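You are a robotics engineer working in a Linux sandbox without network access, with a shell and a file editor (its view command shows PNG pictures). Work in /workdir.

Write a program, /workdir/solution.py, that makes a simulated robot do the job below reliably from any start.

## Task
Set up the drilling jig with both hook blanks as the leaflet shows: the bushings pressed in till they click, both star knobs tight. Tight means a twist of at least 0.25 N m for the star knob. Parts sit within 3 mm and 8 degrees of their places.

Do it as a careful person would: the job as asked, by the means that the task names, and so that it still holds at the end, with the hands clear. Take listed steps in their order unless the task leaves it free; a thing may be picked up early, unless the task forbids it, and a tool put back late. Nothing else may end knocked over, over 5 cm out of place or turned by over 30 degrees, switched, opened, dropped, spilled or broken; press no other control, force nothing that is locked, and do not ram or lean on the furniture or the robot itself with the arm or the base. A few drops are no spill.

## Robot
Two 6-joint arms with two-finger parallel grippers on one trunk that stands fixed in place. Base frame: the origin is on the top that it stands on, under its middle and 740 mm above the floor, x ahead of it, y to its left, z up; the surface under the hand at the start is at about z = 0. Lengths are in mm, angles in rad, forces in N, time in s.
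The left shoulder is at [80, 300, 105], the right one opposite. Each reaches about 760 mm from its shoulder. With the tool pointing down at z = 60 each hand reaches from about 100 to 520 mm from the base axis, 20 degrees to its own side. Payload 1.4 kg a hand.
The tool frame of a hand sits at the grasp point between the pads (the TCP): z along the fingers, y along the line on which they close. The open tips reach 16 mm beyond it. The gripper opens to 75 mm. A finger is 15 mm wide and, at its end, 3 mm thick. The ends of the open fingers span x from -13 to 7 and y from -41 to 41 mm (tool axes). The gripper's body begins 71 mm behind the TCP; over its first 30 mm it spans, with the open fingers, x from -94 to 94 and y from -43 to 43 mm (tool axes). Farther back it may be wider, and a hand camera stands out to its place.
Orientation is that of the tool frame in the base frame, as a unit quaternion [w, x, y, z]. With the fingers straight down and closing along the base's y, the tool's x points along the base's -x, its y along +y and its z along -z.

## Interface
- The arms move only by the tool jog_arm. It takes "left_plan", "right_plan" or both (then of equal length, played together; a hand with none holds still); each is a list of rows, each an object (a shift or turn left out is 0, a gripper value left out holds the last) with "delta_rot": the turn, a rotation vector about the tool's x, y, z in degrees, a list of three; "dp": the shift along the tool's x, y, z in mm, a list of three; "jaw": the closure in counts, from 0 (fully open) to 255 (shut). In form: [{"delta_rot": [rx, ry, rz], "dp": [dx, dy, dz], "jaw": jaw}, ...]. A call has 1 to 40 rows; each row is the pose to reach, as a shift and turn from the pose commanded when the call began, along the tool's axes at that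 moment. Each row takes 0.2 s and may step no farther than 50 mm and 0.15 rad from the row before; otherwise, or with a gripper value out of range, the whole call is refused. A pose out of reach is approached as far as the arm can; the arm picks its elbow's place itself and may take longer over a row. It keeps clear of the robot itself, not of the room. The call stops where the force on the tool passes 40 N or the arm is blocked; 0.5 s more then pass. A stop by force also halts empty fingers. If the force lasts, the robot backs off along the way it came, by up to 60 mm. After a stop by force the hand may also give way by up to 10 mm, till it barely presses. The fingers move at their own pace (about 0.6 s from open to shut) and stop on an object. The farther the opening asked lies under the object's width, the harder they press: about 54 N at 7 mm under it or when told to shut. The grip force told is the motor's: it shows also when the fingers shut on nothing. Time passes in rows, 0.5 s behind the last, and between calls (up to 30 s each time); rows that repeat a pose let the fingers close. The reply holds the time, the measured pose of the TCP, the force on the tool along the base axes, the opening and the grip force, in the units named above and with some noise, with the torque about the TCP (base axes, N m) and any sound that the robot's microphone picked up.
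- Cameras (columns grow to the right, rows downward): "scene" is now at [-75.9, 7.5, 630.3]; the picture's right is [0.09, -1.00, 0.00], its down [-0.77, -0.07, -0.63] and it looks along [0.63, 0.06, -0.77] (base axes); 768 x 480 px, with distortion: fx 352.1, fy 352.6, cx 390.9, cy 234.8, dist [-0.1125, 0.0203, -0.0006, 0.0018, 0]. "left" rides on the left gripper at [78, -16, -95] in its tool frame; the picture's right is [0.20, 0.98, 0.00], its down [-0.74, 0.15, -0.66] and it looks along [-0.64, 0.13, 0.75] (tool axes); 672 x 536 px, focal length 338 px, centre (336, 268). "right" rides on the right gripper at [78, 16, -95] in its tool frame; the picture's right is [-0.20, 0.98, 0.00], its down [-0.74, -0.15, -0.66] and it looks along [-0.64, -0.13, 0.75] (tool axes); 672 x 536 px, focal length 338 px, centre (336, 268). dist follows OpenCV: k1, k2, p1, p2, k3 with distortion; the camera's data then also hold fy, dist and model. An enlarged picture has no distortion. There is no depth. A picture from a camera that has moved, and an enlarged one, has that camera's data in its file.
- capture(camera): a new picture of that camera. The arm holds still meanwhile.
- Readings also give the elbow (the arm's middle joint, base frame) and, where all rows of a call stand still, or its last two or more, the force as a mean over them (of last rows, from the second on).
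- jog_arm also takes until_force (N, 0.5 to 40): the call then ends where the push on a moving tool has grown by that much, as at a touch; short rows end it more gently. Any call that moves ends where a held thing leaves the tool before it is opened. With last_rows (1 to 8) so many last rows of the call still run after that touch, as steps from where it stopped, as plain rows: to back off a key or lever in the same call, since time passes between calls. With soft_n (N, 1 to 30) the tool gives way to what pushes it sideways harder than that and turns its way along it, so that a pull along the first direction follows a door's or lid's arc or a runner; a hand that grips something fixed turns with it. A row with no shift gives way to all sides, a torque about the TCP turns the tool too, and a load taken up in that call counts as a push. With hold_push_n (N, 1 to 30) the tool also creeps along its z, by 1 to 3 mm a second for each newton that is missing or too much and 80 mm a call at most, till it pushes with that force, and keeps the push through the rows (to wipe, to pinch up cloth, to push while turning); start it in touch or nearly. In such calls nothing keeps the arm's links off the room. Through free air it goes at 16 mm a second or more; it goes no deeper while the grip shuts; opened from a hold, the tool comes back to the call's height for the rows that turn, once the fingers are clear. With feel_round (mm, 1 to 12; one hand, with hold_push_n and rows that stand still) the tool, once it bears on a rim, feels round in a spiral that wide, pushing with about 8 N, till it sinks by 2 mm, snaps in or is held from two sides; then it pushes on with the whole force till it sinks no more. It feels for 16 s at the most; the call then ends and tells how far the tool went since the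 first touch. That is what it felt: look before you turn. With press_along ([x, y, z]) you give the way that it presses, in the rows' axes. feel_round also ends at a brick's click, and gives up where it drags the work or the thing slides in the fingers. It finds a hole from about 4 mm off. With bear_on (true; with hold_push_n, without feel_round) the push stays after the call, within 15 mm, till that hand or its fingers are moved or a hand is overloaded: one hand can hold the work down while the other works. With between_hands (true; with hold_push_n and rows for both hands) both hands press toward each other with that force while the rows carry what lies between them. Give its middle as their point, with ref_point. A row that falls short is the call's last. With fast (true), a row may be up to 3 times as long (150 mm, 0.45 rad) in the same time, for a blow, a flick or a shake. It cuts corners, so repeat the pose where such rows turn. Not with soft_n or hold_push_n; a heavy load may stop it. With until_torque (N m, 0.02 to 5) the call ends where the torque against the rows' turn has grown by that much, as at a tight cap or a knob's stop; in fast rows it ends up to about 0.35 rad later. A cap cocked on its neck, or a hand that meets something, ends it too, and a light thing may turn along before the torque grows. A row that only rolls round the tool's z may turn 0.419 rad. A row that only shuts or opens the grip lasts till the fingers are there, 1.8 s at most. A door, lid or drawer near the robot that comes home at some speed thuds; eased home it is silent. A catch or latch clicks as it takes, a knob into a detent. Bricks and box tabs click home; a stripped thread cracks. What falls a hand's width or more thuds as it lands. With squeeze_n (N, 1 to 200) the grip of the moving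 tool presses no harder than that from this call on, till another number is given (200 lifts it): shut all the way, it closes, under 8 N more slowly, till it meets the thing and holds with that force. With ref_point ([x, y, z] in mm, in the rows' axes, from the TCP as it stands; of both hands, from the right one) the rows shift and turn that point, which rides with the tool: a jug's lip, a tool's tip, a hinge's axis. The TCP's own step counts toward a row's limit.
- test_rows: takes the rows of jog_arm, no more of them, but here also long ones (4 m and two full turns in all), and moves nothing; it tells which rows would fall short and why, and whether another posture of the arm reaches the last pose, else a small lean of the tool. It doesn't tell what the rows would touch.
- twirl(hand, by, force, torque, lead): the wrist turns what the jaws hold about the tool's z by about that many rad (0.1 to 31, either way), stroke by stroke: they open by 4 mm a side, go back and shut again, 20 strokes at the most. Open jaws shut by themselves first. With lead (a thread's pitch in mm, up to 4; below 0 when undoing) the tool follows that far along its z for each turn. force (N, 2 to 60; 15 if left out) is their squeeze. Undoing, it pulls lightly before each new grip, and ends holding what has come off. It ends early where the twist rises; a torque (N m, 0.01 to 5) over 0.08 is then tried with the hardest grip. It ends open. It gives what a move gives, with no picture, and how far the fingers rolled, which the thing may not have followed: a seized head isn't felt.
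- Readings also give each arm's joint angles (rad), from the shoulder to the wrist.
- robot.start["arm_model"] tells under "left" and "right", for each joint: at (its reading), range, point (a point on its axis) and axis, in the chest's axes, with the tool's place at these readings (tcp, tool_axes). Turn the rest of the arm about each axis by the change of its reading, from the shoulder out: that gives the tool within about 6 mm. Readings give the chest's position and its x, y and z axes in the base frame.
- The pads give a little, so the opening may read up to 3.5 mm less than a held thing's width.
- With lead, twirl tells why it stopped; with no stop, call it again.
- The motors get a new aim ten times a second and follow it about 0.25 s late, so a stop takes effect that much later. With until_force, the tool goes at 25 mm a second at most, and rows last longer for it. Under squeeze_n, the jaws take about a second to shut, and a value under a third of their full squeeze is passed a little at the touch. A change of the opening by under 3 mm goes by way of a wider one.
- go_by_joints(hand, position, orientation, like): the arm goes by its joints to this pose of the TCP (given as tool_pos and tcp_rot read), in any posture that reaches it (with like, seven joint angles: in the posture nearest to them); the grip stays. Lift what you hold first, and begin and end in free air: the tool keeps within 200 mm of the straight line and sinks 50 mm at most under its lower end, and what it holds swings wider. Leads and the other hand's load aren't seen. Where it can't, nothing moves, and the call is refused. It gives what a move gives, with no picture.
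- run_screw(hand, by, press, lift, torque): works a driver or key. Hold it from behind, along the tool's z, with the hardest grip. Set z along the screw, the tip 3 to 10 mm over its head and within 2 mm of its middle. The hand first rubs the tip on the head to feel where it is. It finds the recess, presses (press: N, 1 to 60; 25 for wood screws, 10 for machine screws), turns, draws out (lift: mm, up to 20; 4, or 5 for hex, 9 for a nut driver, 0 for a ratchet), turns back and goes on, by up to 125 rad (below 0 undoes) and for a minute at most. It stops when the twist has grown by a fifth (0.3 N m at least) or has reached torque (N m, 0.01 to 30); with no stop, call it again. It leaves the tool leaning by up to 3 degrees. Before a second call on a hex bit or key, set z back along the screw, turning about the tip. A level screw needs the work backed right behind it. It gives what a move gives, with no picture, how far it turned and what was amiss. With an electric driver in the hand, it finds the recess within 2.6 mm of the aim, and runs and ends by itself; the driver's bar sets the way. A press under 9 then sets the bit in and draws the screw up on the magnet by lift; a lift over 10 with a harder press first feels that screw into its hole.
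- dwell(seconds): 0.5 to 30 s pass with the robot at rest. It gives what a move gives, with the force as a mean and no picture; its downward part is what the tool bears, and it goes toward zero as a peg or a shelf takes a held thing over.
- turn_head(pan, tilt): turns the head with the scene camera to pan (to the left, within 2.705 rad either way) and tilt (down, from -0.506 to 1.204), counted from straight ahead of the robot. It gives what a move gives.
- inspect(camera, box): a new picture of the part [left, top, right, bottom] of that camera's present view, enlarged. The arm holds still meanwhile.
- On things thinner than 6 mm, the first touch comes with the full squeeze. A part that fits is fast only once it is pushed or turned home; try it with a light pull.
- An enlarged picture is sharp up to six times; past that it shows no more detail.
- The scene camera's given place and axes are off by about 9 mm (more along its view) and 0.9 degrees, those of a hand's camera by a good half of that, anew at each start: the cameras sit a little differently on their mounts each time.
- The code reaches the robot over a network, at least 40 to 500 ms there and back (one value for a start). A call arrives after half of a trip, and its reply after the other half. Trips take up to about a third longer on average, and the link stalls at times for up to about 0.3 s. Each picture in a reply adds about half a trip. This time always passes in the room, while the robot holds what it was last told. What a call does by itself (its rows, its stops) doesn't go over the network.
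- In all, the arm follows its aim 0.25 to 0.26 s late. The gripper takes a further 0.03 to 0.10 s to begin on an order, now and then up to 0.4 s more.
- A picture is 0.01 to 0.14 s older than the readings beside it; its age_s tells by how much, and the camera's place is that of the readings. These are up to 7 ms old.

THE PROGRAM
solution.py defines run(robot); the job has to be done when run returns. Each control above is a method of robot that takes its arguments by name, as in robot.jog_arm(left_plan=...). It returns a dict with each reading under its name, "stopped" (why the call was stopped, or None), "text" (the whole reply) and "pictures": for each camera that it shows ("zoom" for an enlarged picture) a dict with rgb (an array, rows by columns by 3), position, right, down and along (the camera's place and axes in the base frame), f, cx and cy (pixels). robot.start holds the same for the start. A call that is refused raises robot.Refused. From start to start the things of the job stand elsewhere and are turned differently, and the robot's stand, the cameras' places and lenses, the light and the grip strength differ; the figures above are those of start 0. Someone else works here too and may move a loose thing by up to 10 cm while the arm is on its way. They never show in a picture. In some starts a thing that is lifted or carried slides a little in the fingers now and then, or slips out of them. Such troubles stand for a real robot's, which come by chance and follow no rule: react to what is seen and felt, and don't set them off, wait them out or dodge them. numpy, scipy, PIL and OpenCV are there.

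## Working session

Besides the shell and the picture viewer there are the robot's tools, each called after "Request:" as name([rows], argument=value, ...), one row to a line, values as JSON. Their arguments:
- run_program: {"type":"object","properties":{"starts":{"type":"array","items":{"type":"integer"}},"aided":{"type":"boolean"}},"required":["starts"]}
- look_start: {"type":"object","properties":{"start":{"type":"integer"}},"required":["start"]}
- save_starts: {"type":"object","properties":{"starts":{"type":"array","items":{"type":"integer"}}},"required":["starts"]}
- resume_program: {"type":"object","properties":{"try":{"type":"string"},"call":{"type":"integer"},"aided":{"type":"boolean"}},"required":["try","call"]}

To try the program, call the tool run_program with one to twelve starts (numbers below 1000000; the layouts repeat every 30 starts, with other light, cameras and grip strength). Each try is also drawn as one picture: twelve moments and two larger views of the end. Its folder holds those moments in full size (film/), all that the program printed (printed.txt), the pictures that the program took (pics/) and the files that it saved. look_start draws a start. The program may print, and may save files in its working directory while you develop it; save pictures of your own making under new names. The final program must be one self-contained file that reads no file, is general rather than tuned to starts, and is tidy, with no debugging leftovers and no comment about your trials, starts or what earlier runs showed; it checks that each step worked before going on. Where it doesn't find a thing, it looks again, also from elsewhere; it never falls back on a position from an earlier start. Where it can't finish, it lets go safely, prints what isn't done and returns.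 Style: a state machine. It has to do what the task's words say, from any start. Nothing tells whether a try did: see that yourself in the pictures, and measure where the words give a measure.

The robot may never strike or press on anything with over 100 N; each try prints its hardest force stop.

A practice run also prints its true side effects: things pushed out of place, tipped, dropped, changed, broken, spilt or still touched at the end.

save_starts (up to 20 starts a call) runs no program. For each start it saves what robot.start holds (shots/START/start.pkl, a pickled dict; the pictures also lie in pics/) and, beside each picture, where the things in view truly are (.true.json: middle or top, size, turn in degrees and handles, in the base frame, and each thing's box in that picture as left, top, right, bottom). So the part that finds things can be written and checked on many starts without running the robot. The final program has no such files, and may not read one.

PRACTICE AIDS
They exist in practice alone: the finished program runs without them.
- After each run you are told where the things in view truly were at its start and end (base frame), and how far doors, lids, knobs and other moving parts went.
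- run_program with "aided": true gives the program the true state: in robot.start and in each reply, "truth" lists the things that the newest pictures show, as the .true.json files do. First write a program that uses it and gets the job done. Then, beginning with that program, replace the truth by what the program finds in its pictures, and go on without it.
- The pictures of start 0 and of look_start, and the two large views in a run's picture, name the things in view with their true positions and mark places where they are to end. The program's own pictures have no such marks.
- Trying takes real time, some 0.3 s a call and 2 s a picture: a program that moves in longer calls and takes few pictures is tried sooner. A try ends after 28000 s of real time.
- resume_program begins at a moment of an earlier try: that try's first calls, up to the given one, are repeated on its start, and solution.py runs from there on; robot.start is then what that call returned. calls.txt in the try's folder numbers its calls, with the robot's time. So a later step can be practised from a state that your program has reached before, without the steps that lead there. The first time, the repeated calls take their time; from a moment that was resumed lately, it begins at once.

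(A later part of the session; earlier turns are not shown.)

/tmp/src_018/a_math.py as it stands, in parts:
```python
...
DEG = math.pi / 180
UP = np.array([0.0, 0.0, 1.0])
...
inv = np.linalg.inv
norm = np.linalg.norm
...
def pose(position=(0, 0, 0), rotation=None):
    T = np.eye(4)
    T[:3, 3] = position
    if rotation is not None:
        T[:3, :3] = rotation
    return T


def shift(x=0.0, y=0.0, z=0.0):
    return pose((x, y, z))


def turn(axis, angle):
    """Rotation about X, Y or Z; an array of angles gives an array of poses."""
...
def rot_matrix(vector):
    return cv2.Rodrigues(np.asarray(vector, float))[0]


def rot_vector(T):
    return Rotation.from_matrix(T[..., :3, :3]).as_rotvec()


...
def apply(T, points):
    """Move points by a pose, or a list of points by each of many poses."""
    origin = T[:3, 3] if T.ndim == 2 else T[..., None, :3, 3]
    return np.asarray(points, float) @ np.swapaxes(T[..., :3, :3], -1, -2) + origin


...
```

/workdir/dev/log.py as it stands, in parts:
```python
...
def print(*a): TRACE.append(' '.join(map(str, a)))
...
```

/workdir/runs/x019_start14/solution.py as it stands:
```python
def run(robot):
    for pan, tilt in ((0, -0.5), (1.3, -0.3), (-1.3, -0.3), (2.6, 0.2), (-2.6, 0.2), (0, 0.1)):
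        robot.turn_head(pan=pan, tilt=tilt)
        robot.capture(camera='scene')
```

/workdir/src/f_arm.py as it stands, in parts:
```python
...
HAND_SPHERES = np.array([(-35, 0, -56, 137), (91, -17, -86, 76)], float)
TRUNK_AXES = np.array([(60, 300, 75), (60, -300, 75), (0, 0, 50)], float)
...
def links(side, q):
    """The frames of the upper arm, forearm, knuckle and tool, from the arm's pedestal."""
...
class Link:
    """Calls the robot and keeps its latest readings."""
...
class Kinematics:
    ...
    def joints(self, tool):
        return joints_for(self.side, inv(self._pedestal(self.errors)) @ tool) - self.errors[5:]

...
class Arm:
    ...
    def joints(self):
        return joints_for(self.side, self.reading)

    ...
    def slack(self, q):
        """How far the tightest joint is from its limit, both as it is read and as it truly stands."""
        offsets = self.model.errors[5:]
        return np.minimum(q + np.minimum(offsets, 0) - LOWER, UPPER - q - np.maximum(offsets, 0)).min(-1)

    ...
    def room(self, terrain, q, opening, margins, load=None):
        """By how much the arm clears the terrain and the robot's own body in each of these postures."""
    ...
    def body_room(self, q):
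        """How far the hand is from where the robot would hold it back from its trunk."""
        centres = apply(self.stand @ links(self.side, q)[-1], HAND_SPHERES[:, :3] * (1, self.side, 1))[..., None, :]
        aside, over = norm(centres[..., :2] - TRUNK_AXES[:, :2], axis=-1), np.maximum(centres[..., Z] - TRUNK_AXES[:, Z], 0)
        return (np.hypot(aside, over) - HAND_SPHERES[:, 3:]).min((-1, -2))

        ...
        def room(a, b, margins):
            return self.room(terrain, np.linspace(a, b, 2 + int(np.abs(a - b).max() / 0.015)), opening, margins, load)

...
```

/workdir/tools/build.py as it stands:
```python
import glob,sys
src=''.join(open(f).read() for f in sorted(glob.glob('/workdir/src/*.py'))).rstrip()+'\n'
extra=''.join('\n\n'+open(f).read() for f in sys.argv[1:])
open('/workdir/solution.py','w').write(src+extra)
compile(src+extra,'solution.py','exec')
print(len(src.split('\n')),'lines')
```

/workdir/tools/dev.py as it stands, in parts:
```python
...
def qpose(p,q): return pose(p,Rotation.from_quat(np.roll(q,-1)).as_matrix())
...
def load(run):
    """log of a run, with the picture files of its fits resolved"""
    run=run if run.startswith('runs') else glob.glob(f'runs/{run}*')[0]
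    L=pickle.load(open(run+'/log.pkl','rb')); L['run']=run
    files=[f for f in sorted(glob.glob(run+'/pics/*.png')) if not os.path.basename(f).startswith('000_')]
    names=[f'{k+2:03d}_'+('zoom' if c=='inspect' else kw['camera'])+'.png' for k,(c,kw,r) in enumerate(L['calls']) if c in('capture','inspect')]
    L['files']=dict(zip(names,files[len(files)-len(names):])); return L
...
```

```bash
cd /workdir && cat dev/selfmap.py; python - <<'E'
import pickle
m=pickle.load(open('runs/017_start0/map.pkl','rb'));print(type(m),len(m)); print(m[0])
E
cat tools/tr.sh; ls -la /tmp/*.py | head -30
```

```text
import pickle
def run(robot):
    link=Link(robot); arm=Arm(link,'left',1); rng=np.random.default_rng(int(abs(robot.start['left_tool_pos'][0])*10)); out=[]
    def rows(q0,q1,n):
        S=inv(arm.reading)@links(1,np.linspace(q0,q1,n+1)[1:])[-1]
        return [{'dp':T[:3,3].tolist(),'delta_rot':(rot_vector(T)/DEG).tolist()} for T in S]
    while len(out)<450:
        b=rng.uniform(-140,110)*DEG; r=rng.uniform(60,230); z=rng.uniform(5,200)
        T=shift(60,300)@turn(Z,b)@shift(r,0,z)@pose((0,0,0),rot_matrix(rng.normal(size=3)*(.3,.3,0)))@turn(Z,rng.uniform(-2.1,2.1))@turn(Y,180*DEG)
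        q=arm.model.joints(T)
        if slack(q)<.04: continue
        far=arm.model.joints(shift(60,300)@turn(Z,b)@shift(300,0,150)@turn(Y,180*DEG)); far[5]=q[5]
        try: text=robot.test_rows(left_plan=rows(arm.joints,far,3)+rows(far,q,2))['text']
        except robot.Refused as e: text='REFUSED '+str(e)
        out.append((q,text))
        if len(out)<3: print(text[:300])
    pickle.dump(out,open('map.pkl','wb'))
<class 'list'> 450
(array([-0.72790298, -0.50344296,  2.32240783,  1.47844783,  1.6643428 ,
       -0.05290026]), "left hand would fall short: row 5 (row 5: the arm would meet the robot's body; short by 28.0 mm and 0.035 rad; no clear posture reaches the last pose from here)")
#!/bin/bash
# usage: tr.sh RUN first_state last_state [all]
f=$(ls -d /workdir/runs/$1*|head -1)/trace.txt
if [ -z "$2" ]; then grep -v '^    #\|^      ' $f | cut -c1-150; exit; fi
awk -v a=$2 -v b=$3 '/^== \[/{split($2,p,/[][]/); n=p[2]+0} n>=a&&n<=b' $f | { if [ -z "$4" ]; then grep -v ' board sup 0\.[6-9]\| base sup 0\.[6-9]'; else cat; fi; } | sed -E "s/ +/ /g; s/\[ /[/g; s/ jog_a//; s/ [0-9.]+s$//; s/'//g; s/hold_push_n: /hp/; s/_(left|right|zoom).png//; s/; the commanded pose.*//" | cut -c1-230
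-rw-r--r-- 1 agent agent   1058 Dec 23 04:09 /tmp/a.py
-rw-r--r-- 1 agent agent    541 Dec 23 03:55 /tmp/b.py
-rw-r--r-- 1 agent agent   9632 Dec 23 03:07 /tmp/e.py
-rw-r--r-- 1 agent agent    837 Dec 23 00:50 /tmp/s.py
-rw-r--r-- 1 agent agent 106336 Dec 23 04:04 /tmp/solution_018.py
-rw-r--r-- 1 agent agent    992 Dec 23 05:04 /tmp/t.py
-rw-r--r-- 1 agent agent    494 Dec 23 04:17 /tmp/t2.py
```

```bash
cd /workdir && tools/tr.sh 020_start5 | cut -c1-220 | head -150
```

```text
== [0] call 0 t0 ORIENT  
== [1] call 16 t39 SURVEY  
== [2] call 19 t39 CHOOSE  
== [3] call 19 t39 APPROACH nest plate left lean 15 skew 0 pinch (-2, 0, 0) 1 final True
== [4] call 21 t60 GRASP nest plate left lean 15 skew 0 pinch (-2, 0, 0) 1 final True
== [5] call 28 t68 CARRY nest plate 
== [6] call 30 t74 INSERT nest plate 
   misfit [ 1.3 30.4]
   misfit [ 1.3 11.3]
   misfit [1.5 5.1]
   misfit [0.9 6.1]
== [7] call 41 t94 CHECK nest plate 
   misfit [0.5 0.7]
== [8] call 42 t94 CHOOSE nest plate 
== [9] call 42 t94 APPROACH left blank left lean 3 skew 0 pinch (-6, -8, 4.5) 1 final False
== [10] call 45 t102 GRASP left blank left lean 2 skew 0 pinch (-6, -8, 4.5) 1 final False
== [11] call 52 t110 CARRY left blank 
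== [12] call 54 t113 SET_DOWN left blank 
== [13] call 60 t118 CHOOSE left blank 
== [14] call 60 t118 APPROACH left blank right lean 8 skew 0 pinch (-6, -8, 4.5) 1 final True
== [15] call 64 t130 GRASP left blank right lean 8 skew 0 pinch (-6, -8, 4.5) 1 final True
== [16] call 72 t139 CARRY left blank 
== [17] call 74 t144 INSERT left blank 
   misfit [1.6 8.2]
   misfit [1.  8.4]
   misfit [0.5 4.9]
   misfit [0.3 4.1]
   misfit [0.6 4.9]
== [18] call 88 t174 CHECK left blank 
   misfit [1.1 0.6]
== [19] call 90 t174 CHOOSE left blank 
== [20] call 90 t174 APPROACH right blank left lean 15 skew 0 pinch (-6, -8, 4.5) 1 final True
== [21] call 94 t185 GRASP right blank left lean 15 skew 0 pinch (-6, -8, 4.5) 1 final True
== [22] call 102 t194 CARRY right blank 
== [23] call 104 t199 INSERT right blank 
   misfit [1.9 6.8]
   misfit [2.  1.6]
   misfit [1.3 0. ]
   misfit [1.7 1.9]
== [24] call 116 t223 CHECK right blank 
   misfit [0.6 0.7]
== [25] call 118 t223 CHOOSE right blank 
== [26] call 118 t223 APPROACH guide bar right lean 8 skew 0 pinch (0, 0, 0) 1 final True
== [27] call 121 t234 GRASP guide bar right lean 8 skew 0 pinch (0, 0, 0) 1 final True
== [28] call 127 t241 CARRY guide bar 
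== [29] call 129 t246 INSERT guide bar 
   misfit [ 1.5 12.3]
   misfit [0.4 1.4]
   misfit [1.3 3.2]
== [30] call 139 t263 CHECK guide bar 
   misfit [1.8 1.6]
== [31] call 140 t263 CHOOSE guide bar 
== [32] call 140 t263 APPROACH left bushing right lean 8 skew 0 pinch (0, 0, 4.8) 1 final True
== [33] call 143 t266 GRASP left bushing right lean 8 skew 0 pinch (0, 0, 4.8) 1 final True
== [34] call 151 t274 CARRY left bushing 
== [35] call 153 t278 INSERT left bushing 
   misfit [ 2.6 11.2]
   misfit [ 2.  11.1]
   misfit [ 0.8 10.7]
   misfit [ 0.5 11.3]
   misfit [ 1.3 10.4]
== [36] call 165 t310 INSERT left bushing 
   misfit [ 3.2 11.6]
   misfit [ 0.7 11.5]
   misfit [ 1.1 10.8]
   misfit [1.6 7.3]
   misfit [1.8 6.7]
== [37] call 181 t349 INSERT left bushing 
   misfit [0.9 1.3]
   misfit [0.9 1.9]
   misfit [0.8 1.3]
== [38] call 192 t368 CHECK left bushing 
   misfit [1.1 1.9]
== [39] call 194 t368 CHOOSE left bushing 
== [40] call 194 t368 APPROACH right bushing right lean 8 skew 0 pinch (0, 0, 4.8) 1 final True
== [41] call 197 t372 GRASP right bushing right lean 8 skew 0 pinch (0, 0, 4.8) 1 final True
== [42] call 204 t380 CARRY right bushing 
== [43] call 206 t383 INSERT right bushing 
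   misfit [ 3.1 10.4]
   misfit [ 2.1 10. ]
   misfit [1.3 9.9]
   misfit [1.3 1.5]
   misfit [2.5 0.7]
   misfit [1.5 1.7]
== [44] call 223 t424 CHECK right bushing 
   misfit [1.8 1.8]
== [45] call 225 t424 CHOOSE right bushing 
== [46] call 225 t424 APPROACH left knob right lean 15 skew 0 pinch (0, 0, 5) 1 final True
== [47] call 228 t427 GRASP left knob right lean 15 skew 0 pinch (0, 0, 5) 1 final True
== [48] call 235 t439 CARRY left knob 
== [49] call 237 t444 INSERT left knob 
   misfit [0.6 9. ]
   misfit [0.7 7.6]
   misfit [0.6 8.9]
== [50] call 248 t464 CHECK left knob 
   misfit [ 1.6 10.5]
The left knob is not in its place yet.
== [51] call 252 t464 CHOOSE left knob 
== [52] call 252 t464 APPROACH left knob left lean 15 skew 0 pinch (0, 0, 5) 1 final True
== [53] call 256 t481 GRASP left knob left lean 15 skew 0 pinch (0, 0, 5) 1 final True
== [54] call 263 t495 CARRY left knob 
== [55] call 265 t497 INSERT left knob 
   misfit [0.4 8.4]
   misfit [9.7 4.3]
   misfit [0.8 8.3]
== [56] call 285 t530 CHECK left knob 
   misfit [0.  7.3]
The left knob is not in its place yet.
== [57] call 289 t530 CHOOSE left knob 
== [58] call 289 t530 APPROACH left knob right lean 15 skew 0 pinch (0, 0, 5) 1 final True
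approach: the star knob is not where it was seen
== [59] call 293 t552 RECOVER left knob 
== [60] call 294 t555 SURVEY left knob 
== [61] call 299 t560 CHOOSE left knob 
== [62] call 299 t560 APPROACH left knob left lean 6 skew 0 pinch (0, 0, 5) 1 final True
approach: the star knob is not where it was seen
== [63] call 302 t576 RECOVER left knob 
== [64] call 303 t584 SURVEY left knob 
== [65] call 309 t589 CHOOSE left knob 
== [66] call 309 t589 APPROACH left knob right lean -15 skew 0 pinch (0, 0, 5) 1 final True
== [67] call 312 t610 GRASP left knob right lean -7 skew 0 pinch (0, 0, 5) 1 final True
== [68] call 320 t623 CARRY left knob 
== [69] call 322 t630 INSERT left knob 
insert: the right arm was stopped: stopped in row 2 (right hand): the force on the tool passed its limit at 43 N (the readings are from after the stop
== [70] call 330 t643 RECOVER left knob 
== [71] call 331 t644 CARRY left knob 
== [72] call 333 t646 SET_DOWN left knob 
== [73] call 339 t652 CHOOSE left knob 
== [74] call 339 t652 APPROACH left knob left lean 8 skew 0 pinch (0, 0, 5) 1 final True
== [75] call 344 t664 GRASP left knob left lean 8 skew 0 pinch (0, 0, 5) 1 final True
== [76] call 350 t678 CARRY left knob 
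carry: the left arm was stopped: stopped in row 3 (left hand): the force on the tool passed its limit at 42 N (the readings are from after the stop); 
== [77] call 352 t681 RECOVER left knob 
== [78] call 353 t682 CARRY left knob 
== [79] call 355 t685 SET_DOWN left knob 
== [80] call 361 t690 CHOOSE left knob 
== [81] call 361 t690 APPROACH left knob left lean -7 skew 0 pinch (0, 0, 5) 1 final True
== [82] call 364 t692 GRASP left knob left lean -8 skew 0 pinch (0, 0, 5) 1 final True
== [83] call 370 t706 CARRY left knob 
== [84] call 372 t714 INSERT left knob 
   misfit [28.1 42.7]
   misfit [28.1 42.7]
insert: the left knob does not go in from this grip
== [85] call 387 t738 RECOVER left knob 
== [86] call 388 t739 CARRY left knob 
== [87] call 390 t741 SET_DOWN left knob 
== [88] call 396 t746 CHOOSE left knob 
== [89] call 396 t746 APPROACH left knob left lean -7 skew 0 pinch (0, 0, 5) 1 final True
== [90] call 399 t748 GRASP left knob left lean -15 skew 0 pinch (0, 0, 5) 1 final True
== [91] call 405 t761 CARRY left knob 
```

```bash
cd /workdir && tools/tr.sh 020_start5 49 58 all
```

```text
== [49] call 237 t444 INSERT left knob 
 #238 t448.3 r n19 tool [10.11 95.26 100.09] F [-2.0, -2.1, -1.5] Tz 0.01 w 37.8 58.1 
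 fit513 240 board sup 0.85 n686 [-0.34 0.85 0.45] [0.14 -0.1 -0.11]
 fit514 240 base sup 0.96 n162 [0.48 0. -0. ] [-0. -0. 0.3]
 fit515 241 star knob 0 sup 0.84 n128 [-0.02 -0.02 0.04] [0.03 -0.02 0.05]
 #241 t453.4 r n19 {hp1.5} tool [8.46 96.12 92.98] F [-4.5, -5.6, -3.3] Tz -0.04 w 37.8 57.7 
 fit516 243 board sup 0.93 n670 [-0.93 0.78 -0.59] [0.04 -0.41 -0.05]
 fit517 243 star knob 0 sup 0.96 n80 [-0.08 0.03 0.21] [-0.3 0.71 0.12]
 misfit [0.6 9. ]
 #243 t457.0 r n13 {hp4} tool [8.56 96.02 92.46] F [-2.3, -3.6, 1.1] Tz -0.01 w 37.8 57.8 
 misfit [0.7 7.6]
 fit518 245 board sup 0.92 n659 [-0.83 0.74 -1.11] [0.07 -0.37 0.02]
 fit519 245 star knob 0 sup 0.96 n82 [-0. 0.04 0.03] [-0.1 0.2 -0.01]
 misfit [0.6 8.9]
 #245 t460.4 r n11 {until_torque: 0.35} tool [6.78 98.5 92.15] F [3.3, 1.8, 8.6] Tz 0.06 w 37.8 57.6 
 #246 t461.4 r n1 tool [7.28 99.39 91.26] F [-2.5, -2.6, -0.5] Tz 0.03 w 52.7 0.1 
 #247 t462.6 r n3 tool [8.62 100.39 114.82] F [-4.2, -4.3, -0.9] Tz -0.02 w 52.7 0.1 
 #248 t463.6 r n2 tool [8.28 99.75 133.09] F [2.8, 4.0, 2.6] Tz 0.0 w 52.7 0.0 
== [50] call 248 t464 CHECK left knob 
 fit520 250 board sup 0.80 n1073 [-0.37 -0.66 -0.48] [0.11 -0.28 -0.34]
 fit521 250 base sup 0.88 n266 [0.1 0.01 0.01] [-0. 0. -0.03]
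 fit522 251 star knob 0 sup 0.75 n157 [-0.66 0.91 2.39] [0.59 1.66 0.26]
 misfit [1.6 10.5]
The left knob is not in its place yet.
 fit523 252 board sup 0.80 n1054 [-0.26 -0. 0.08] [0.02 -0.05 0.04]
 find29 252 star knob 2.5s | 0.87 [9.2 99.1 81.3] t0 y9
 find30 253 star knob 3.2s | 0.75 [8.3 99.8 82.6] t0 y9
== [51] call 252 t464 CHOOSE left knob 
== [52] call 252 t464 APPROACH left knob left lean 15 skew 0 pinch (0, 0, 5) 1 final True
 #253 t476.3 r n23 tool [-68.72 -253.66 704.63] F [-0.3, 0.2, -0.8] Tz -0.03 w 74.8 0.0 
 #254 t480.9 l n19 tool [6.98 97.43 156.22] F [1.3, -0.5, 0.9] Tz 0.04 w 52.9 0.0 
 fit566 256 board sup 0.77 n1108 [-1.47 1. -0.33] [-0.06 -0.56 -0.23]
 find31 256 star knob 2.4s | 0.87 [9.7 98.8 81.2] t0 y9
 find32 257 star knob 3.5s | 0.67 [9.9 98.5 81.3] t0 y9
== [53] call 256 t481 GRASP left knob left lean 15 skew 0 pinch (0, 0, 5) 1 final True
 #257 t488.7 l n2 tool [8.64 100.44 117.54] F [2.9, -3.1, 1.3] Tz 0.01 w 52.9 0.1 
 fit609 259 star knob 0 sup 0.76 n160 [1.3 0.62 -1.51] [0.61 0.96 0.11]
 #259 t490.7 l n3 {until_force: 14} tool [9.3 100.85 97.29] F [-0.1, 1.3, 1.3] Tz 0.03 w 52.9 0.1 
 #260 t491.5 l n1 tool [9.91 100.99 93.39] F [0.8, -0.5, 1.5] Tz 0.09 w 52.9 0.2 
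 #261 t493.5 l n1 tool [10.51 99.9 92.69] F [0.5, -0.7, 0.7] Tz 0.04 w 37.4 58.2 
 #262 t494.7 l n3 tool [7.78 107.32 112.89] F [-2.2, 1.1, -7.8] Tz 0.04 w 37.4 58.4 
 fit610 264 star knob 0 sup 0.80 n121 [-0.27 -0.06 1.2 ] [-0.24 2.49 0.17]
 fit611 264 star knob 0 sup 0.82 n120 [-0.01 0.01 0.01] [-0.03 -0.01 -0.02]
== [54] call 263 t495 CARRY left knob 
 #264 t496.5 l n3 tool [8.95 96.83 111.63] F [2.3, -0.5, -1.0] Tz -0.02 w 37.4 57.8 
 #265 t497.3 l n1 tool [8.08 98.33 103.14] F [2.1, -2.3, -0.9] Tz -0.03 w 37.4 57.3 
== [55] call 265 t497 INSERT left knob 
 #266 t501.7 l n19 tool [7.88 97.81 103.25] F [-3.2, 1.1, -4.7] Tz -0.03 w 37.4 57.5 
 fit612 268 board sup 0.74 n933 [0.97 -2.06 8.95] [1.3 2.77 2.03]
 fit613 268 base sup 0.87 n275 [0.09 0.12 0.01] [0. -0. -0.]
 fit614 269 star knob 0 sup 0.80 n119 [0.5 0.03 -0.14] [0.08 4.09 1.25]
 #269 t503.3 l n1 tool [7.13 103.43 96.28] F [-0.4, 0.0, -7.3] Tz -0.07 w 37.4 57.5 
 #270 t507.7 l n19 tool [6.14 106.1 98.84] F [-2.1, 1.9, -5.6] Tz -0.01 w 37.4 57.7 
 fit615 272 board sup 0.60 n955 [0.56 7. 2.46] [0.04 0.64 -0.07]
 fit616 272 base sup 0.77 n282 [0.05 0.24 -0. ] [0.01 -0. 0.05]
 fit617 273 star knob 0 sup 0.80 n120 [-0.02 0.04 0.04] [-0.22 0.37 0.28]
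 #273 t509.3 l n1 tool [7.93 103.63 97.94] F [-1.0, 1.2, -8.1] Tz 0.0 w 37.4 58.0 
 #274 t513.7 l n19 tool [8.73 103.08 100.35] F [-3.3, 2.2, -6.8] Tz 0.0 w 37.4 58.2 
 fit618 276 board sup 0.64 n942 [0.7 2.52 7.61] [1.92 0.53 0.48]
 fit619 276 base sup 0.87 n272 [0.12 0.11 0.01] [0. 0. -0.01]
 fit620 277 star knob 0 sup 0.86 n125 [0.14 0.03 -0.05] [-0.05 1.79 0.72]
 #277 t515.5 l n2 tool [7.46 100.45 99.01] F [1.8, -2.8, -7.4] Tz -0.02 w 37.4 57.7 
 #278 t519.9 l n19 {hp1.5} tool [9.72 97.31 93.55] F [0.7, -1.5, -2.7] Tz -0.01 w 37.6 58.1 
 fit621 280 board sup 0.63 n941 [1.81 -3.33 0.95] [-0.69 -0.67 1.06]
 fit622 280 star knob 0 sup 0.98 n84 [-0.31 0.05 0.58] [-0.16 1.07 -0.1 ]
 misfit [0.4 8.4]
 #280 t523.5 l n13 {hp4} tool [12.4 93.19 88.16] F [0.6, -0.1, 0.6] Tz -0.04 w 37.6 57.9 
 misfit [9.7 4.3]
 fit623 282 board sup 0.65 n929 [4.49 -7.46 -3.98] [-2.16 -1.85 0.85]
 fit624 282 star knob 0 sup 0.95 n80 [-0.15 -0.01 0.15] [0.16 -0.22 -0.05]
 misfit [0.8 8.3]
 #282 t526.9 l n12 {until_torque: 0.35} tool [22.92 96.6 87.94] F [-4.9, 3.6, -3.9] Tz 0.05 w 37.4 58.6 
 #283 t528.0 l n1 tool [21.16 90.07 88.47] F [3.1, -1.9, 1.0] Tz 0.03 w 53.3 0.0 
 #284 t529.3 l n3 tool [21.39 87.45 113.2 ] F [1.5, -1.7, 0.0] Tz -0.03 w 53.3 0.1 
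 #285 t530.3 l n2 tool [20.72 88.98 133.39] F [3.1, -1.6, 1.9] Tz 0.02 w 53.3 0.1 
== [56] call 285 t530 CHECK left knob 
 fit625 287 board sup 0.17 n720 [3.54 2.41 -0.26] [-1.49 0.39 -1.57]
 fit626 287 base sup 0.15 n141 [-0.49 -0.24 -0. ] [0. -0. -0.12]
 fit627 288 star knob 0 sup 0.13 n166 [2.31 -2.9 2.37] [0. 3.5 -0.91]
 misfit [0. 7.3]
The left knob is not in its place yet.
 fit628 289 board sup 0.16 n738 [2.06 2.71 0.13] [-1.4 0.04 -0.94]
 find33 289 star knob 7.4s | 0.70 [24.3 95.9 74.9] t0 y-75 | 0.65 [24.3 95.9 74.9] t0 y-75 | 0.51 [24.3 95.9 74.9] t0 y-75
 find34 290 star knob 3.2s | 0.56 [24.3 96. 75.2] t0 y-2
== [57] call 289 t530 CHOOSE left knob 
== [58] call 289 t530 APPROACH left knob right lean 15 skew 0 pinch (0, 0, 5) 1 final True
 #290 t547.3 l n21 tool [-80.27 356.79 713.93] F [0.2, 0.2, 1.4] Tz 0.01 w 75.0 0.1 
 #291 t551.9 r n19 tool [27.03 96.38 149.52] F [-3.3, -3.3, -2.6] Tz 0.02 w 52.7 0.0 
 fit713 293 board sup 0.48 n423 [2.64 -1.58 0.47] [0.15 0.25 -0.02]
 find35 293 star knob 1.5s | 0.18 [34.1 104. 72.1] t0 y3
 find36 294 star knob
 fit735 294 star knob 0 sup 0.04 n142 [-0.28 1.23 0.02] [2.34 -1.71 2.07]
approach: the star knob is not where it was seen
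```

```bash
cd /workdir && cat tools/fits.py tools/pics.py; OMP_NUM_THREADS=1 python tools/fits.py 020_start5 2 0.9 519 521 522 609; cat runs/020_start5/printed.txt | head -30; grep -c . runs/020_start5/calls.txt; for r in runs/020_start*; do echo $r $(grep -A6 'CHECK .* knob' $r/trace.txt | grep misfit | tr -d '\n'); done
```

```text
exec(open('/workdir/tools/dev.py').read())
L=load(sys.argv[1]); ks=[int(k) for k in sys.argv[4:]]
grid([fit_picture(L,k) for k in ks],int(sys.argv[2]),'/tmp/m.png',float(sys.argv[3]))
# usage: pics.py RUN cols scale n n n   (numbers as in the trace) -> /tmp/m.png
exec(open('/workdir/tools/dev.py').read())
L=load(sys.argv[1]); ims=[]
for n in sys.argv[4:]:
    k=[k for k in L['files'] if int(k.split('_')[0])==int(n)][0]; im=cv2.imread(L['files'][k]); cv2.putText(im,k,(5,20),0,.6,(0,0,255),2); ims.append(im)
grid(ims,int(sys.argv[2]),'/tmp/m.png',float(sys.argv[3]))
s seen / insert: the right arm was stopped: stopped in row 2 (right hand): the force on the tool passed its limit at 43 / carry: the left arm was stopped: stopped in row 3 (left hand): the force on the tool passed its limit at 42 N  / insert: the left knob does not go in from this grip / insert: the left arm was stopped: stopped in row 3 (left hand): the force on the tool passed its limit at 43 N / carry: the left arm was stopped: stopped in row 3 (left hand): the force on the tool passed its limit at 41 N  / carry: the left arm was stopped: stopped in row 2 (left hand): the force on the tool passed its limit at 44 N  / Not done: the left knob is not in place; the right knob is not in place.
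487
runs/020_start1 misfit [1.6 8.7] misfit [0.8 8.6]
runs/020_start10
runs/020_start13
runs/020_start14
runs/020_start16 misfit [1. 9.5] misfit [1. 9.]
runs/020_start18 misfit [0.3 7.5] misfit [0.6 8.5]
runs/020_start19 misfit [0.7 8.4] misfit [0.9 8.8]
runs/020_start2 misfit [0.3 8.5] misfit [0.9 8.3]
runs/020_start3 misfit [1.1 8.5] misfit [1.3 8.7]
runs/020_start5 misfit [ 1.6 10.5] misfit [0. 7.3]
runs/020_start6 misfit [0.8 8. ] misfit [0.4 8.2]
runs/020_start7
```

View /tmp/m.png

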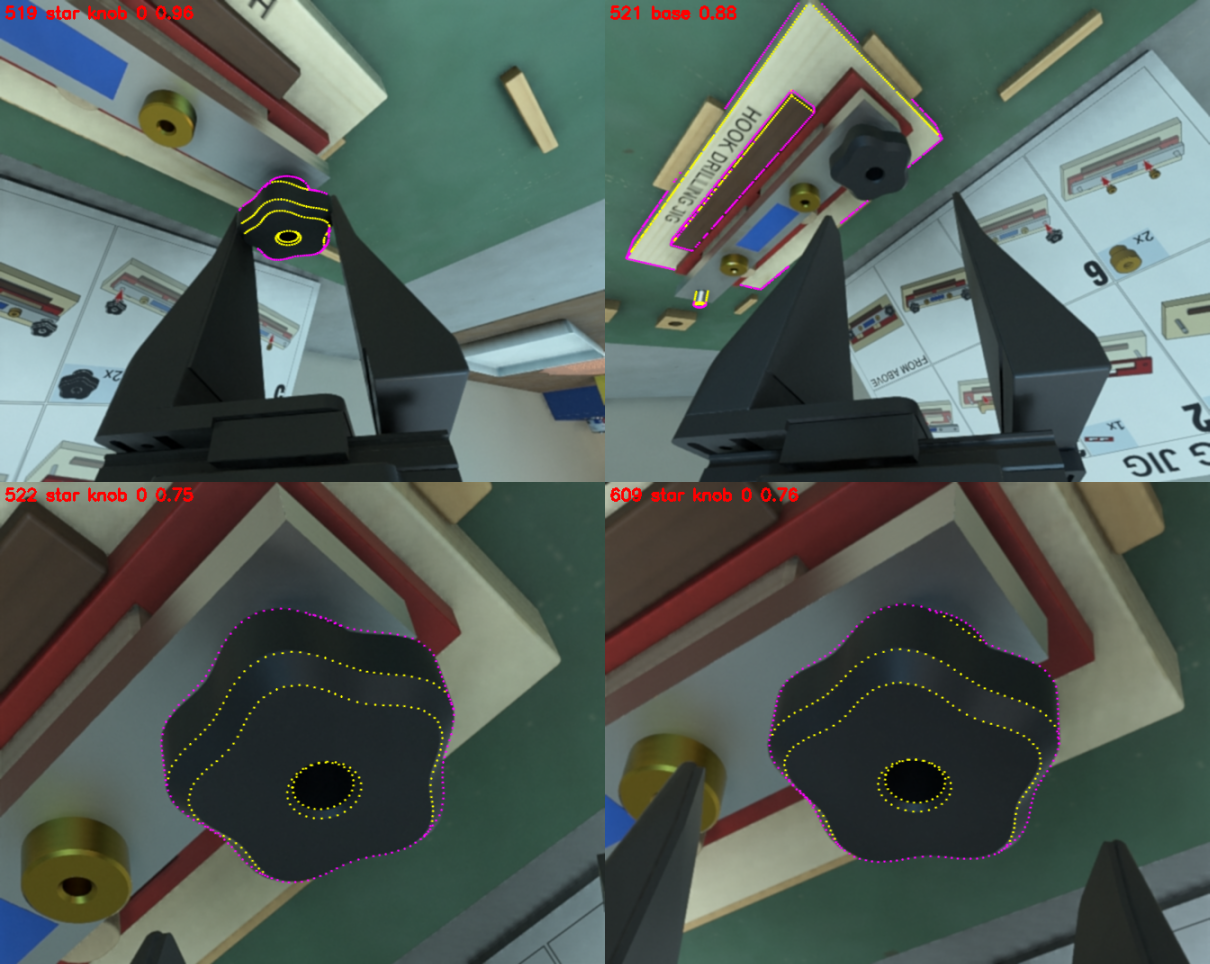

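```bash
cd /workdir && cat > /tmp/t.py <<'E'
exec(open('/workdir/tools/dev.py').read())
import re
def rooms(T,side):
    cen=apply(T,HAND_SPHERES[:,:3]*(1,side,1))[:,None]; aside=norm(cen[...,:2]-TRUNK_AXES[:,:2],axis=-1); over=np.maximum(cen[...,2]-TRUNK_AXES[:,2],0); room=np.hypot(aside,over)-HAND_SPHERES[:,3:]
    return room.min(),tuple(map(int,np.unravel_index(room.argmin(),room.shape)))
for r in sorted(glob.glob('runs/02*/log.pkl')):
    L=pickle.load(open(r,'rb'))
    for k,c in enumerate(L['calls']):
        c,kw,rep=c
        if "robot's body" in rep.get('text','') and c=='jog_arm':
            h='left' if 'left_plan' in kw else 'right'; side=1 if h=='left' else -1
            prev=[x[2] for x in L['calls'][:k] if h+'_tool_pos' in x[2]][-1]
            T0=qpose(prev[h+'_tool_pos'],prev[h+'_tcp_rot']); T=qpose(rep[h+'_tool_pos'],rep[h+'_tcp_rot'])
            tg=[T0@pose(x['dp'],rot_matrix(np.array(x['delta_rot'])*DEG)) for x in kw[h+'_plan']]
            line=[l for l in rep['text'].split('\n') if 'body' in l][0]
            print(r[5:-8],k+1,[round(rooms(t,side)[0]) for t in tg][-6:],'end',round(rooms(T,side)[0]),rooms(tg[-1],side)[1],tg[-1][:3,3].round(),list(kw)[1:],line[:130] if k<90 else re.findall(r'row \d+',line))
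E
OMP_NUM_THREADS=1 python /tmp/t.py
```

```text
020_start13 74 [14, 14, 14] end 14 (0, 0) [141. 206.  28.] ['until_force'] left hand out of reach, approached as far as the arm can: row 3 (row 3: the arm would meet the robot's body; short by 5.0 mm and 0
020_start13 86 [19, 19, 19] end 19 (0, 0) [139. 204.  27.] ['until_force'] left hand out of reach, approached as far as the arm can: row 3 (row 3: the arm would meet the robot's body; short by 10.0 mm and 
020_start13 98 [14, 14, 14] end 14 (0, 0) [140. 205.  28.] ['until_force'] ['row 3', 'row 3']
020_start13 111 [30, 30, 31, 33, 34, 35] end 31 (0, 0) [137. 205.  74.] [] ['row 7', 'row 7']
020_start13 129 [20, 19, 19] end 19 (0, 0) [139. 205.  27.] ['until_force'] ['row 3', 'row 3']
020_start13 142 [29, 30, 31, 32, 33, 35] end 31 (0, 0) [137. 205.  74.] [] ['row 7', 'row 7']
020_start13 154 [14, 14, 13] end 15 (0, 0) [140. 206.  28.] ['until_force'] ['row 3', 'row 3']
020_start14 72 [13, 13] end 14 (0, 0) [ 29. 186.  46.] [] left hand out of reach, approached as far as the arm can: row 1 (row 1: the arm would meet the robot's body; short by 17.0 mm and 
020_start14 86 [11, 12] end 12 (0, 0) [ 30. 186.  43.] [] left hand out of reach, approached as far as the arm can: row 1 (row 1: the arm would meet the robot's body; short by 18.0 mm and 
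020_start14 100 [16, 13] end 20 (0, 2) [ 67. 188.  38.] [] ['row 1', 'row 1']
020_start14 114 [11, 12] end 12 (0, 0) [ 30. 186.  43.] [] ['row 1', 'row 1']
020_start14 128 [17, 13] end 22 (0, 2) [ 67. 188.  38.] [] ['row 1', 'row 1']
020_start14 141 [10, 8] end 12 (0, 0) [ 31. 184.  49.] [] ['row 1', 'row 1']
020_start14 152 [41, 35, 29, 23, 18, 13] end 56 (0, 0) [ 31. 187.  76.] [] ['row 5', 'row 5']
020_start14 165 [17, 13] end 22 (0, 2) [ 67. 188.  38.] [] ['row 1', 'row 1']
020_start14 178 [11, 9] end 16 (0, 0) [ 33. 185.  45.] [] ['row 1', 'row 1']
020_start14 191 [7, 2] end 13 (0, 0) [102. 206.  42.] [] ['row 1', 'row 1']
020_start14 262 [26] end 22 (0, 2) [ 71. 191.  72.] [] ['row 1', 'row 1']
020_start14 285 [12, 12] end 13 (0, 0) [ 29. 187.  46.] [] ['row 1', 'row 1']
020_start14 299 [10, 12] end 10 (0, 0) [ 30. 186.  44.] [] ['row 1', 'row 1']
020_start14 313 [16, 13] end 22 (0, 2) [ 67. 188.  38.] [] ['row 1', 'row 1']
020_start14 326 [8, 7] end 11 (0, 0) [ 32. 184.  49.] [] ['row 1', 'row 1']
020_start14 340 [15, 13] end 20 (0, 2) [ 67. 188.  38.] [] ['row 1', 'row 1']
020_start14 354 [11, 9] end 16 (0, 0) [ 34. 185.  46.] [] ['row 1', 'row 1']
020_start14 368 [14, 14] end 15 (0, 0) [ 29. 186.  43.] [] ['row 1', 'row 1']
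020_start14 381 [5, 2] end 9 (0, 0) [101. 206.  42.] [] ['row 1', 'row 1']
020_start14 394 [16, 13] end 21 (0, 2) [ 67. 188.  38.] [] ['row 1', 'row 1']
020_start14 407 [12, 12] end 14 (0, 0) [ 30. 185.  44.] [] ['row 1', 'row 1']
020_start3 72 [28, 24, 20, 16] end 20 (1, 0) [146. 192.  31.] ['until_force'] left hand out of reach, approached as far as the arm can: row 4 (row 4: the arm would meet the robot's body; short by 8.0 mm and 0
```

```bash
cd /workdir && cat > dev/selfmap.py <<'E'
import pickle, time
def run(robot):
    link=Link(robot); arm=Arm(link,'left',1); rng=np.random.default_rng(int(abs(robot.start['left_tool_pos'][0])*10+abs(robot.start['right_tool_pos'][1])*1000)); out=[]
    def rows(Ts):
        S=inv(arm.reading)@Ts
        return [{'dp':T[:3,3].tolist(),'delta_rot':(rot_vector(T)/DEG).tolist()} for T in S]
    def line(q0,q1,n): return links(1,np.linspace(q0,q1,n+1)[1:])[-1]
    t0=time.time()
    while len(out)<400 and time.time()-t0<420:
        b=rng.uniform(-170,110)*DEG if rng.random()<.5 else rng.uniform(-150,-30)*DEG
        r=rng.uniform(50,330); z=rng.uniform(5,90) if rng.random()<.7 else rng.uniform(5,260)
        T=shift(60,300)@turn(Z,b)@shift(r,0,z)@pose((0,0,0),rot_matrix(rng.normal(size=3)*(.38,.38,0)))@turn(Z,rng.uniform(-2.1,2.1))@turn(Y,180*DEG)
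        if arm.slack(arm.model.joints(T))<.03: continue
        room=arm.body_room(arm.model.joints(T))
        if room<-25 or room>70: continue
        d=UP if rng.random()<.5 else np.array([math.cos(b),math.sin(b),0])+rng.normal(size=3)*.5+UP*.5
        d=d/norm(d); Ts=np.array([pose(d*s)@T for s in np.arange(120,-1,-5)]); qs=arm.model.joints(Ts)
        ok=np.cumprod((arm.slack(qs)>.02)[::-1])[::-1]>0
        Ts,qs=Ts[ok],qs[ok]
        if len(Ts)<8 or arm.body_room(qs[0])<8: continue
        far=np.array([qs[0][0],0.1,1.6,0.9,90*DEG,qs[0][5]])
        plan=rows(np.concatenate([line(arm.joints,far,4),line(far,qs[0],3)]))+rows(Ts[1:])
        jaw=int(rng.choice([0,255])); plan[0]['jaw']=jaw
        try: text=robot.test_rows(left_plan=plan)['text']
        except robot.Refused as e: text='REFUSED '+str(e)
        out.append((qs,jaw,text))
        if len(out)<3: print(text[:300])
    pickle.dump(out,open('map.pkl','wb')); print(len(out),time.time()-t0)
E
python tools/build.py dev/selfmap.py
```

```text
2105 lines
```

Request:
run_program(starts=[0,8,4,2])

```text
start 0: the program ran to its end; ended at 82 s after 400 calls; force stops 0; side effects: none; picture: runs/021_start0/film.png
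truly, at the start (base frame, mm): red nest plate middle [308.0, 248.0, 23.0], turned 0.0 degrees; guide bar middle [308.0, -132.0, 24.0], turned 0.0 degrees; hook blank middle [148.0, 134.0, 16.0], turned -14.0 degrees; hook blank middle [379.0, 426.0, 10.0], turned -16.0 degrees; drill bushing middle [318.0, -278.0, 20.0], turned 8.0 degrees; star knob middle [158.0, -303.0, 13.0], turned 145.0 degrees; drill bushing middle [415.0, 9.0, 20.0], turned -135.0 degrees; star knob middle [426.0, -50.0, 24.0], turned -115.0 degrees; jig base middle [323.0, 48.0, 41.0], turned -90.0 degrees; jig build board middle [308.0, 48.0, 11.0], turned -90.0 degrees; drilling jig leaflet middle [577.0, 6.0, 133.0], turned -88.0 degrees
truly, at the end (base frame, mm): red nest plate middle [308.0, 248.0, 23.0], turned 0.0 degrees; guide bar middle [308.0, -132.0, 24.0], turned 0.0 degrees; hook blank middle [148.0, 134.0, 16.0], turned -14.0 degrees; hook blank middle [379.0, 426.0, 10.0], turned -16.0 degrees; drill bushing middle [318.0, -278.0, 20.0], turned 8.0 degrees; star knob middle [158.0, -303.0, 13.0], turned 145.0 degrees; drill bushing middle [415.0, 9.0, 20.0], turned -135.0 degrees; star knob middle [426.0, -50.0, 24.0], turned -115.0 degrees; jig base middle [323.0, 48.0, 41.0], turned -90.0 degrees; jig build board middle [308.0, 48.0, 11.0], turned -90.0 degrees; drilling jig leaflet middle [577.0, 6.0, 133.0], turned -88.0 degrees
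left hand would fall short: row 8, 9, 10, 11, 12, 13, 14 (row 8: joint 4 at its end (1 is at the shoulder); short by 102.0 mm and 0.0 rad; another posture of the arm reaches the last pose)
left hand would fall short: row 3, 4, 5, 6, 7, 8, 9, 10, 11, 12, 13, 14, 15, 16, 17, 18, 19, 20, 21 (row 3: the arm would meet the robot's body; short by 68.0 mm and 0.105 rad; no clear posture reaches the last pose from here)
400 390.75205397605896

start 8: the program ran to its end; ended at 50 s after 400 calls; force stops 0; side effects: none; picture: runs/021_start8/film.png
truly, at the start (base frame, mm): red nest plate middle [358.0, 248.0, 23.0], turned 0.0 degrees; guide bar middle [358.0, -132.0, 24.0], turned 0.0 degrees; hook blank middle [234.0, 337.0, 21.0], turned -18.0 degrees; hook blank middle [342.0, 359.0, 21.0], turned -129.0 degrees; drill bushing middle [259.0, -257.0, 20.0], turned 53.0 degrees; star knob middle [325.0, -287.0, 24.0], turned -103.0 degrees; drill bushing middle [200.0, -232.0, 9.0], turned 67.0 degrees; star knob middle [212.0, -45.0, 13.0], turned 136.0 degrees; jig base middle [373.0, 48.0, 41.0], turned -90.0 degrees; jig build board middle [358.0, 48.0, 11.0], turned -90.0 degrees; drilling jig leaflet middle [624.0, 65.0, 133.0], turned -91.0 degrees
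truly, at the end (base frame, mm): red nest plate middle [358.0, 248.0, 23.0], turned 0.0 degrees; guide bar middle [358.0, -132.0, 24.0], turned 0.0 degrees; hook blank middle [234.0, 337.0, 21.0], turned -18.0 degrees; hook blank middle [342.0, 359.0, 21.0], turned -129.0 degrees; drill bushing middle [259.0, -257.0, 20.0], turned 53.0 degrees; star knob middle [325.0, -287.0, 24.0], turned -103.0 degrees; drill bushing middle [200.0, -232.0, 9.0], turned 67.0 degrees; star knob middle [212.0, -45.0, 13.0], turned 136.0 degrees; jig base middle [373.0, 48.0, 41.0], turned -90.0 degrees; jig build board middle [358.0, 48.0, 11.0], turned -90.0 degrees; drilling jig leaflet middle [624.0, 65.0, 133.0], turned -91.0 degrees
left hand would fall short: row 4, 5, 6, 7, 8, 9, 10, 11, 12, 13, 14, 15, 16, 17, 18, 19, 20, 21, 22, 23, 24, 25, 26, 27, 28, 29 (row 4: the arm would meet the robot's body; short by 162.0 mm and 4.328 rad; no clear posture reaches the last pose from here; it does with the tool turned by [0.262, -0.
left hand would fall short: row 3, 4, 5, 6, 7, 8, 9, 10, 11, 12, 13, 14 (row 3: joint 4 at its end (1 is at the shoulder); short by 178.0 mm and 3.578 rad; another posture of the arm reaches the last pose)
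400 383.128169298172

start 4: the program ran to its end; ended at 124 s after 400 calls; force stops 0; side effects: none; picture: runs/021_start4/film.png
truly, at the start (base frame, mm): red nest plate middle [358.0, 248.0, 23.0], turned 0.0 degrees; guide bar middle [358.0, -132.0, 24.0], turned 0.0 degrees; hook blank middle [292.0, 412.0, 16.0], turned 25.0 degrees; hook blank middle [412.0, 364.0, 21.0], turned -68.0 degrees; drill bushing middle [287.0, -279.0, 20.0], turned 34.0 degrees; star knob middle [439.0, -188.0, 24.0], turned -145.0 degrees; drill bushing middle [303.0, -322.0, 9.0], turned -136.0 degrees; star knob middle [344.0, -248.0, 24.0], turned -8.0 degrees; jig base middle [373.0, 48.0, 41.0], turned -90.0 degrees; jig build board middle [358.0, 48.0, 11.0], turned -90.0 degrees; drilling jig leaflet middle [630.0, -41.0, 133.0], turned -91.0 degrees
truly, at the end (base frame, mm): red nest plate middle [358.0, 248.0, 23.0], turned 0.0 degrees; guide bar middle [358.0, -132.0, 24.0], turned 0.0 degrees; hook blank middle [292.0, 412.0, 16.0], turned 25.0 degrees; hook blank middle [412.0, 364.0, 21.0], turned -68.0 degrees; drill bushing middle [287.0, -279.0, 20.0], turned 34.0 degrees; star knob middle [439.0, -188.0, 24.0], turned -145.0 degrees; drill bushing middle [303.0, -322.0, 9.0], turned -136.0 degrees; star knob middle [344.0, -248.0, 24.0], turned -8.0 degrees; jig base middle [373.0, 48.0, 41.0], turned -90.0 degrees; jig build board middle [358.0, 48.0, 11.0], turned -90.0 degrees; drilling jig leaflet middle [630.0, -41.0, 133.0], turned -91.0 degrees
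left hand would fall short: row 8, 9, 10, 11, 12, 13, 14, 15, 16, 17, 18, 19, 20, 21, 22, 23, 24, 25, 26, 27, 28, 29, 30, 31 (row 8: joint 4 at its end (1 is at the shoulder); short by 285.0 mm and 0.0 rad; no clear posture reaches the last pose from here; it does with the tool turned by [0.244, -0.
left hand would fall short: row 8, 9, 10, 11, 12, 13, 14, 15, 16, 17, 18, 19, 20, 21, 22, 23, 24, 25, 26, 27, 28, 29, 30, 31 (row 8: joint 4 at its end (1 is at the shoulder); short by 307.0 mm and 0.0 rad; no clear posture reaches the last pose from here)
400 393.438631772995

start 2: the program ran to its end; ended at 81 s after 400 calls; force stops 0; side effects: none; picture: runs/021_start2/film.png
truly, at the start (base frame, mm): red nest plate middle [258.0, 98.0, 23.0], turned 0.0 degrees; guide bar middle [258.0, -282.0, 24.0], turned 0.0 degrees; hook blank middle [217.0, 269.0, 10.0], turned -8.0 degrees; hook blank middle [380.0, -13.0, 21.0], turned -125.0 degrees; drill bushing middle [367.0, -133.0, 20.0], turned 62.0 degrees; star knob middle [215.0, -476.0, 19.0], turned 3.0 degrees; drill bushing middle [164.0, -232.0, 20.0], turned 177.0 degrees; star knob middle [322.0, -465.0, 13.0], turned 59.0 degrees; drilling jig leaflet middle [528.0, -102.0, 133.0], turned -90.0 degrees; jig base middle [273.0, -102.0, 41.0], turned -90.0 degrees; jig build board middle [258.0, -102.0, 11.0], turned -90.0 degrees
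truly, at the end (base frame, mm): red nest plate middle [258.0, 98.0, 23.0], turned 0.0 degrees; guide bar middle [258.0, -282.0, 24.0], turned 0.0 degrees; hook blank middle [217.0, 269.0, 10.0], turned -8.0 degrees; hook blank middle [380.0, -13.0, 21.0], turned -125.0 degrees; drill bushing middle [367.0, -133.0, 20.0], turned 62.0 degrees; star knob middle [215.0, -476.0, 19.0], turned 3.0 degrees; drill bushing middle [164.0, -232.0, 20.0], turned 177.0 degrees; star knob middle [322.0, -465.0, 13.0], turned 59.0 degrees; drilling jig leaflet middle [528.0, -102.0, 133.0], turned -90.0 degrees; jig base middle [273.0, -102.0, 41.0], turned -90.0 degrees; jig build board middle [258.0, -102.0, 11.0], turned -90.0 degrees
left hand would fall short: row 8, 9, 10, 11, 12, 13, 14, 15, 16, 17, 18, 19, 20, 21, 22, 23, 24, 25, 26, 27, 28, 29, 30, 31 (row 8: joint 4 at its end (1 is at the shoulder); short by 206.0 mm and 0.0 rad; no clear posture reaches the last pose from here; it does with the tool turned by [0.244, -0.
left hand would fall short: row 3, 4, 5, 6, 7, 8, 9, 10, 11, 12, 13, 14, 15, 16, 17, 18, 19, 20, 21, 22, 23, 24, 25, 26, 27, 28, 29, 30, 31 (row 3: the arm would meet the robot's body; short by 107.0 mm and 0.401 rad; no clear posture reaches the last pose from here)
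400 385.57409954071045
```

```bash
cd /workdir && python - <<'E'
s=open('dev/selfmap.py').read()
s=s.replace("far=np.array([qs[0][0],0.1,1.6,0.9,90*DEG,qs[0][5]])","far=np.array([qs[0][0],-0.35,1.45,1.2,90*DEG,qs[0][5]]); up=np.array([0,-0.35,1.45,1.2,90*DEG,0])")
s=s.replace("plan=rows(np.concatenate([line(arm.joints,far,4),line(far,qs[0],3)]))+rows(Ts[1:])","plan=rows(np.concatenate([line(arm.joints,up,1),line(up,far,5),line(far,qs[0],4),links(1,qs[1:])[-1]]))")
s=s.replace("np.arange(120,-1,-5)","np.arange(90,-1,-5)").replace("len(out)<400 and time.time()-t0<420","len(out)<700 and time.time()-t0<360").replace("if len(out)<3: print(text[:300])","if len(out)<2: print(text[:200])")
open('dev/selfmap.py','w').write(s)
E
python tools/build.py dev/selfmap.py; cat > /tmp/a.py <<'E'
exec(open('/workdir/tools/dev.py').read())
print(links(1,np.array([0,-0.35,1.45,1.2,90*DEG,0]))[-1])
E
python /tmp/a.py
```

```text
2105 lines
[[ -0.67   0.     0.75 270.48]
 [  0.     1.     0.     0.  ]
 [ -0.75   0.    -0.67 219.68]
 [  0.     0.     0.     1.  ]]
```

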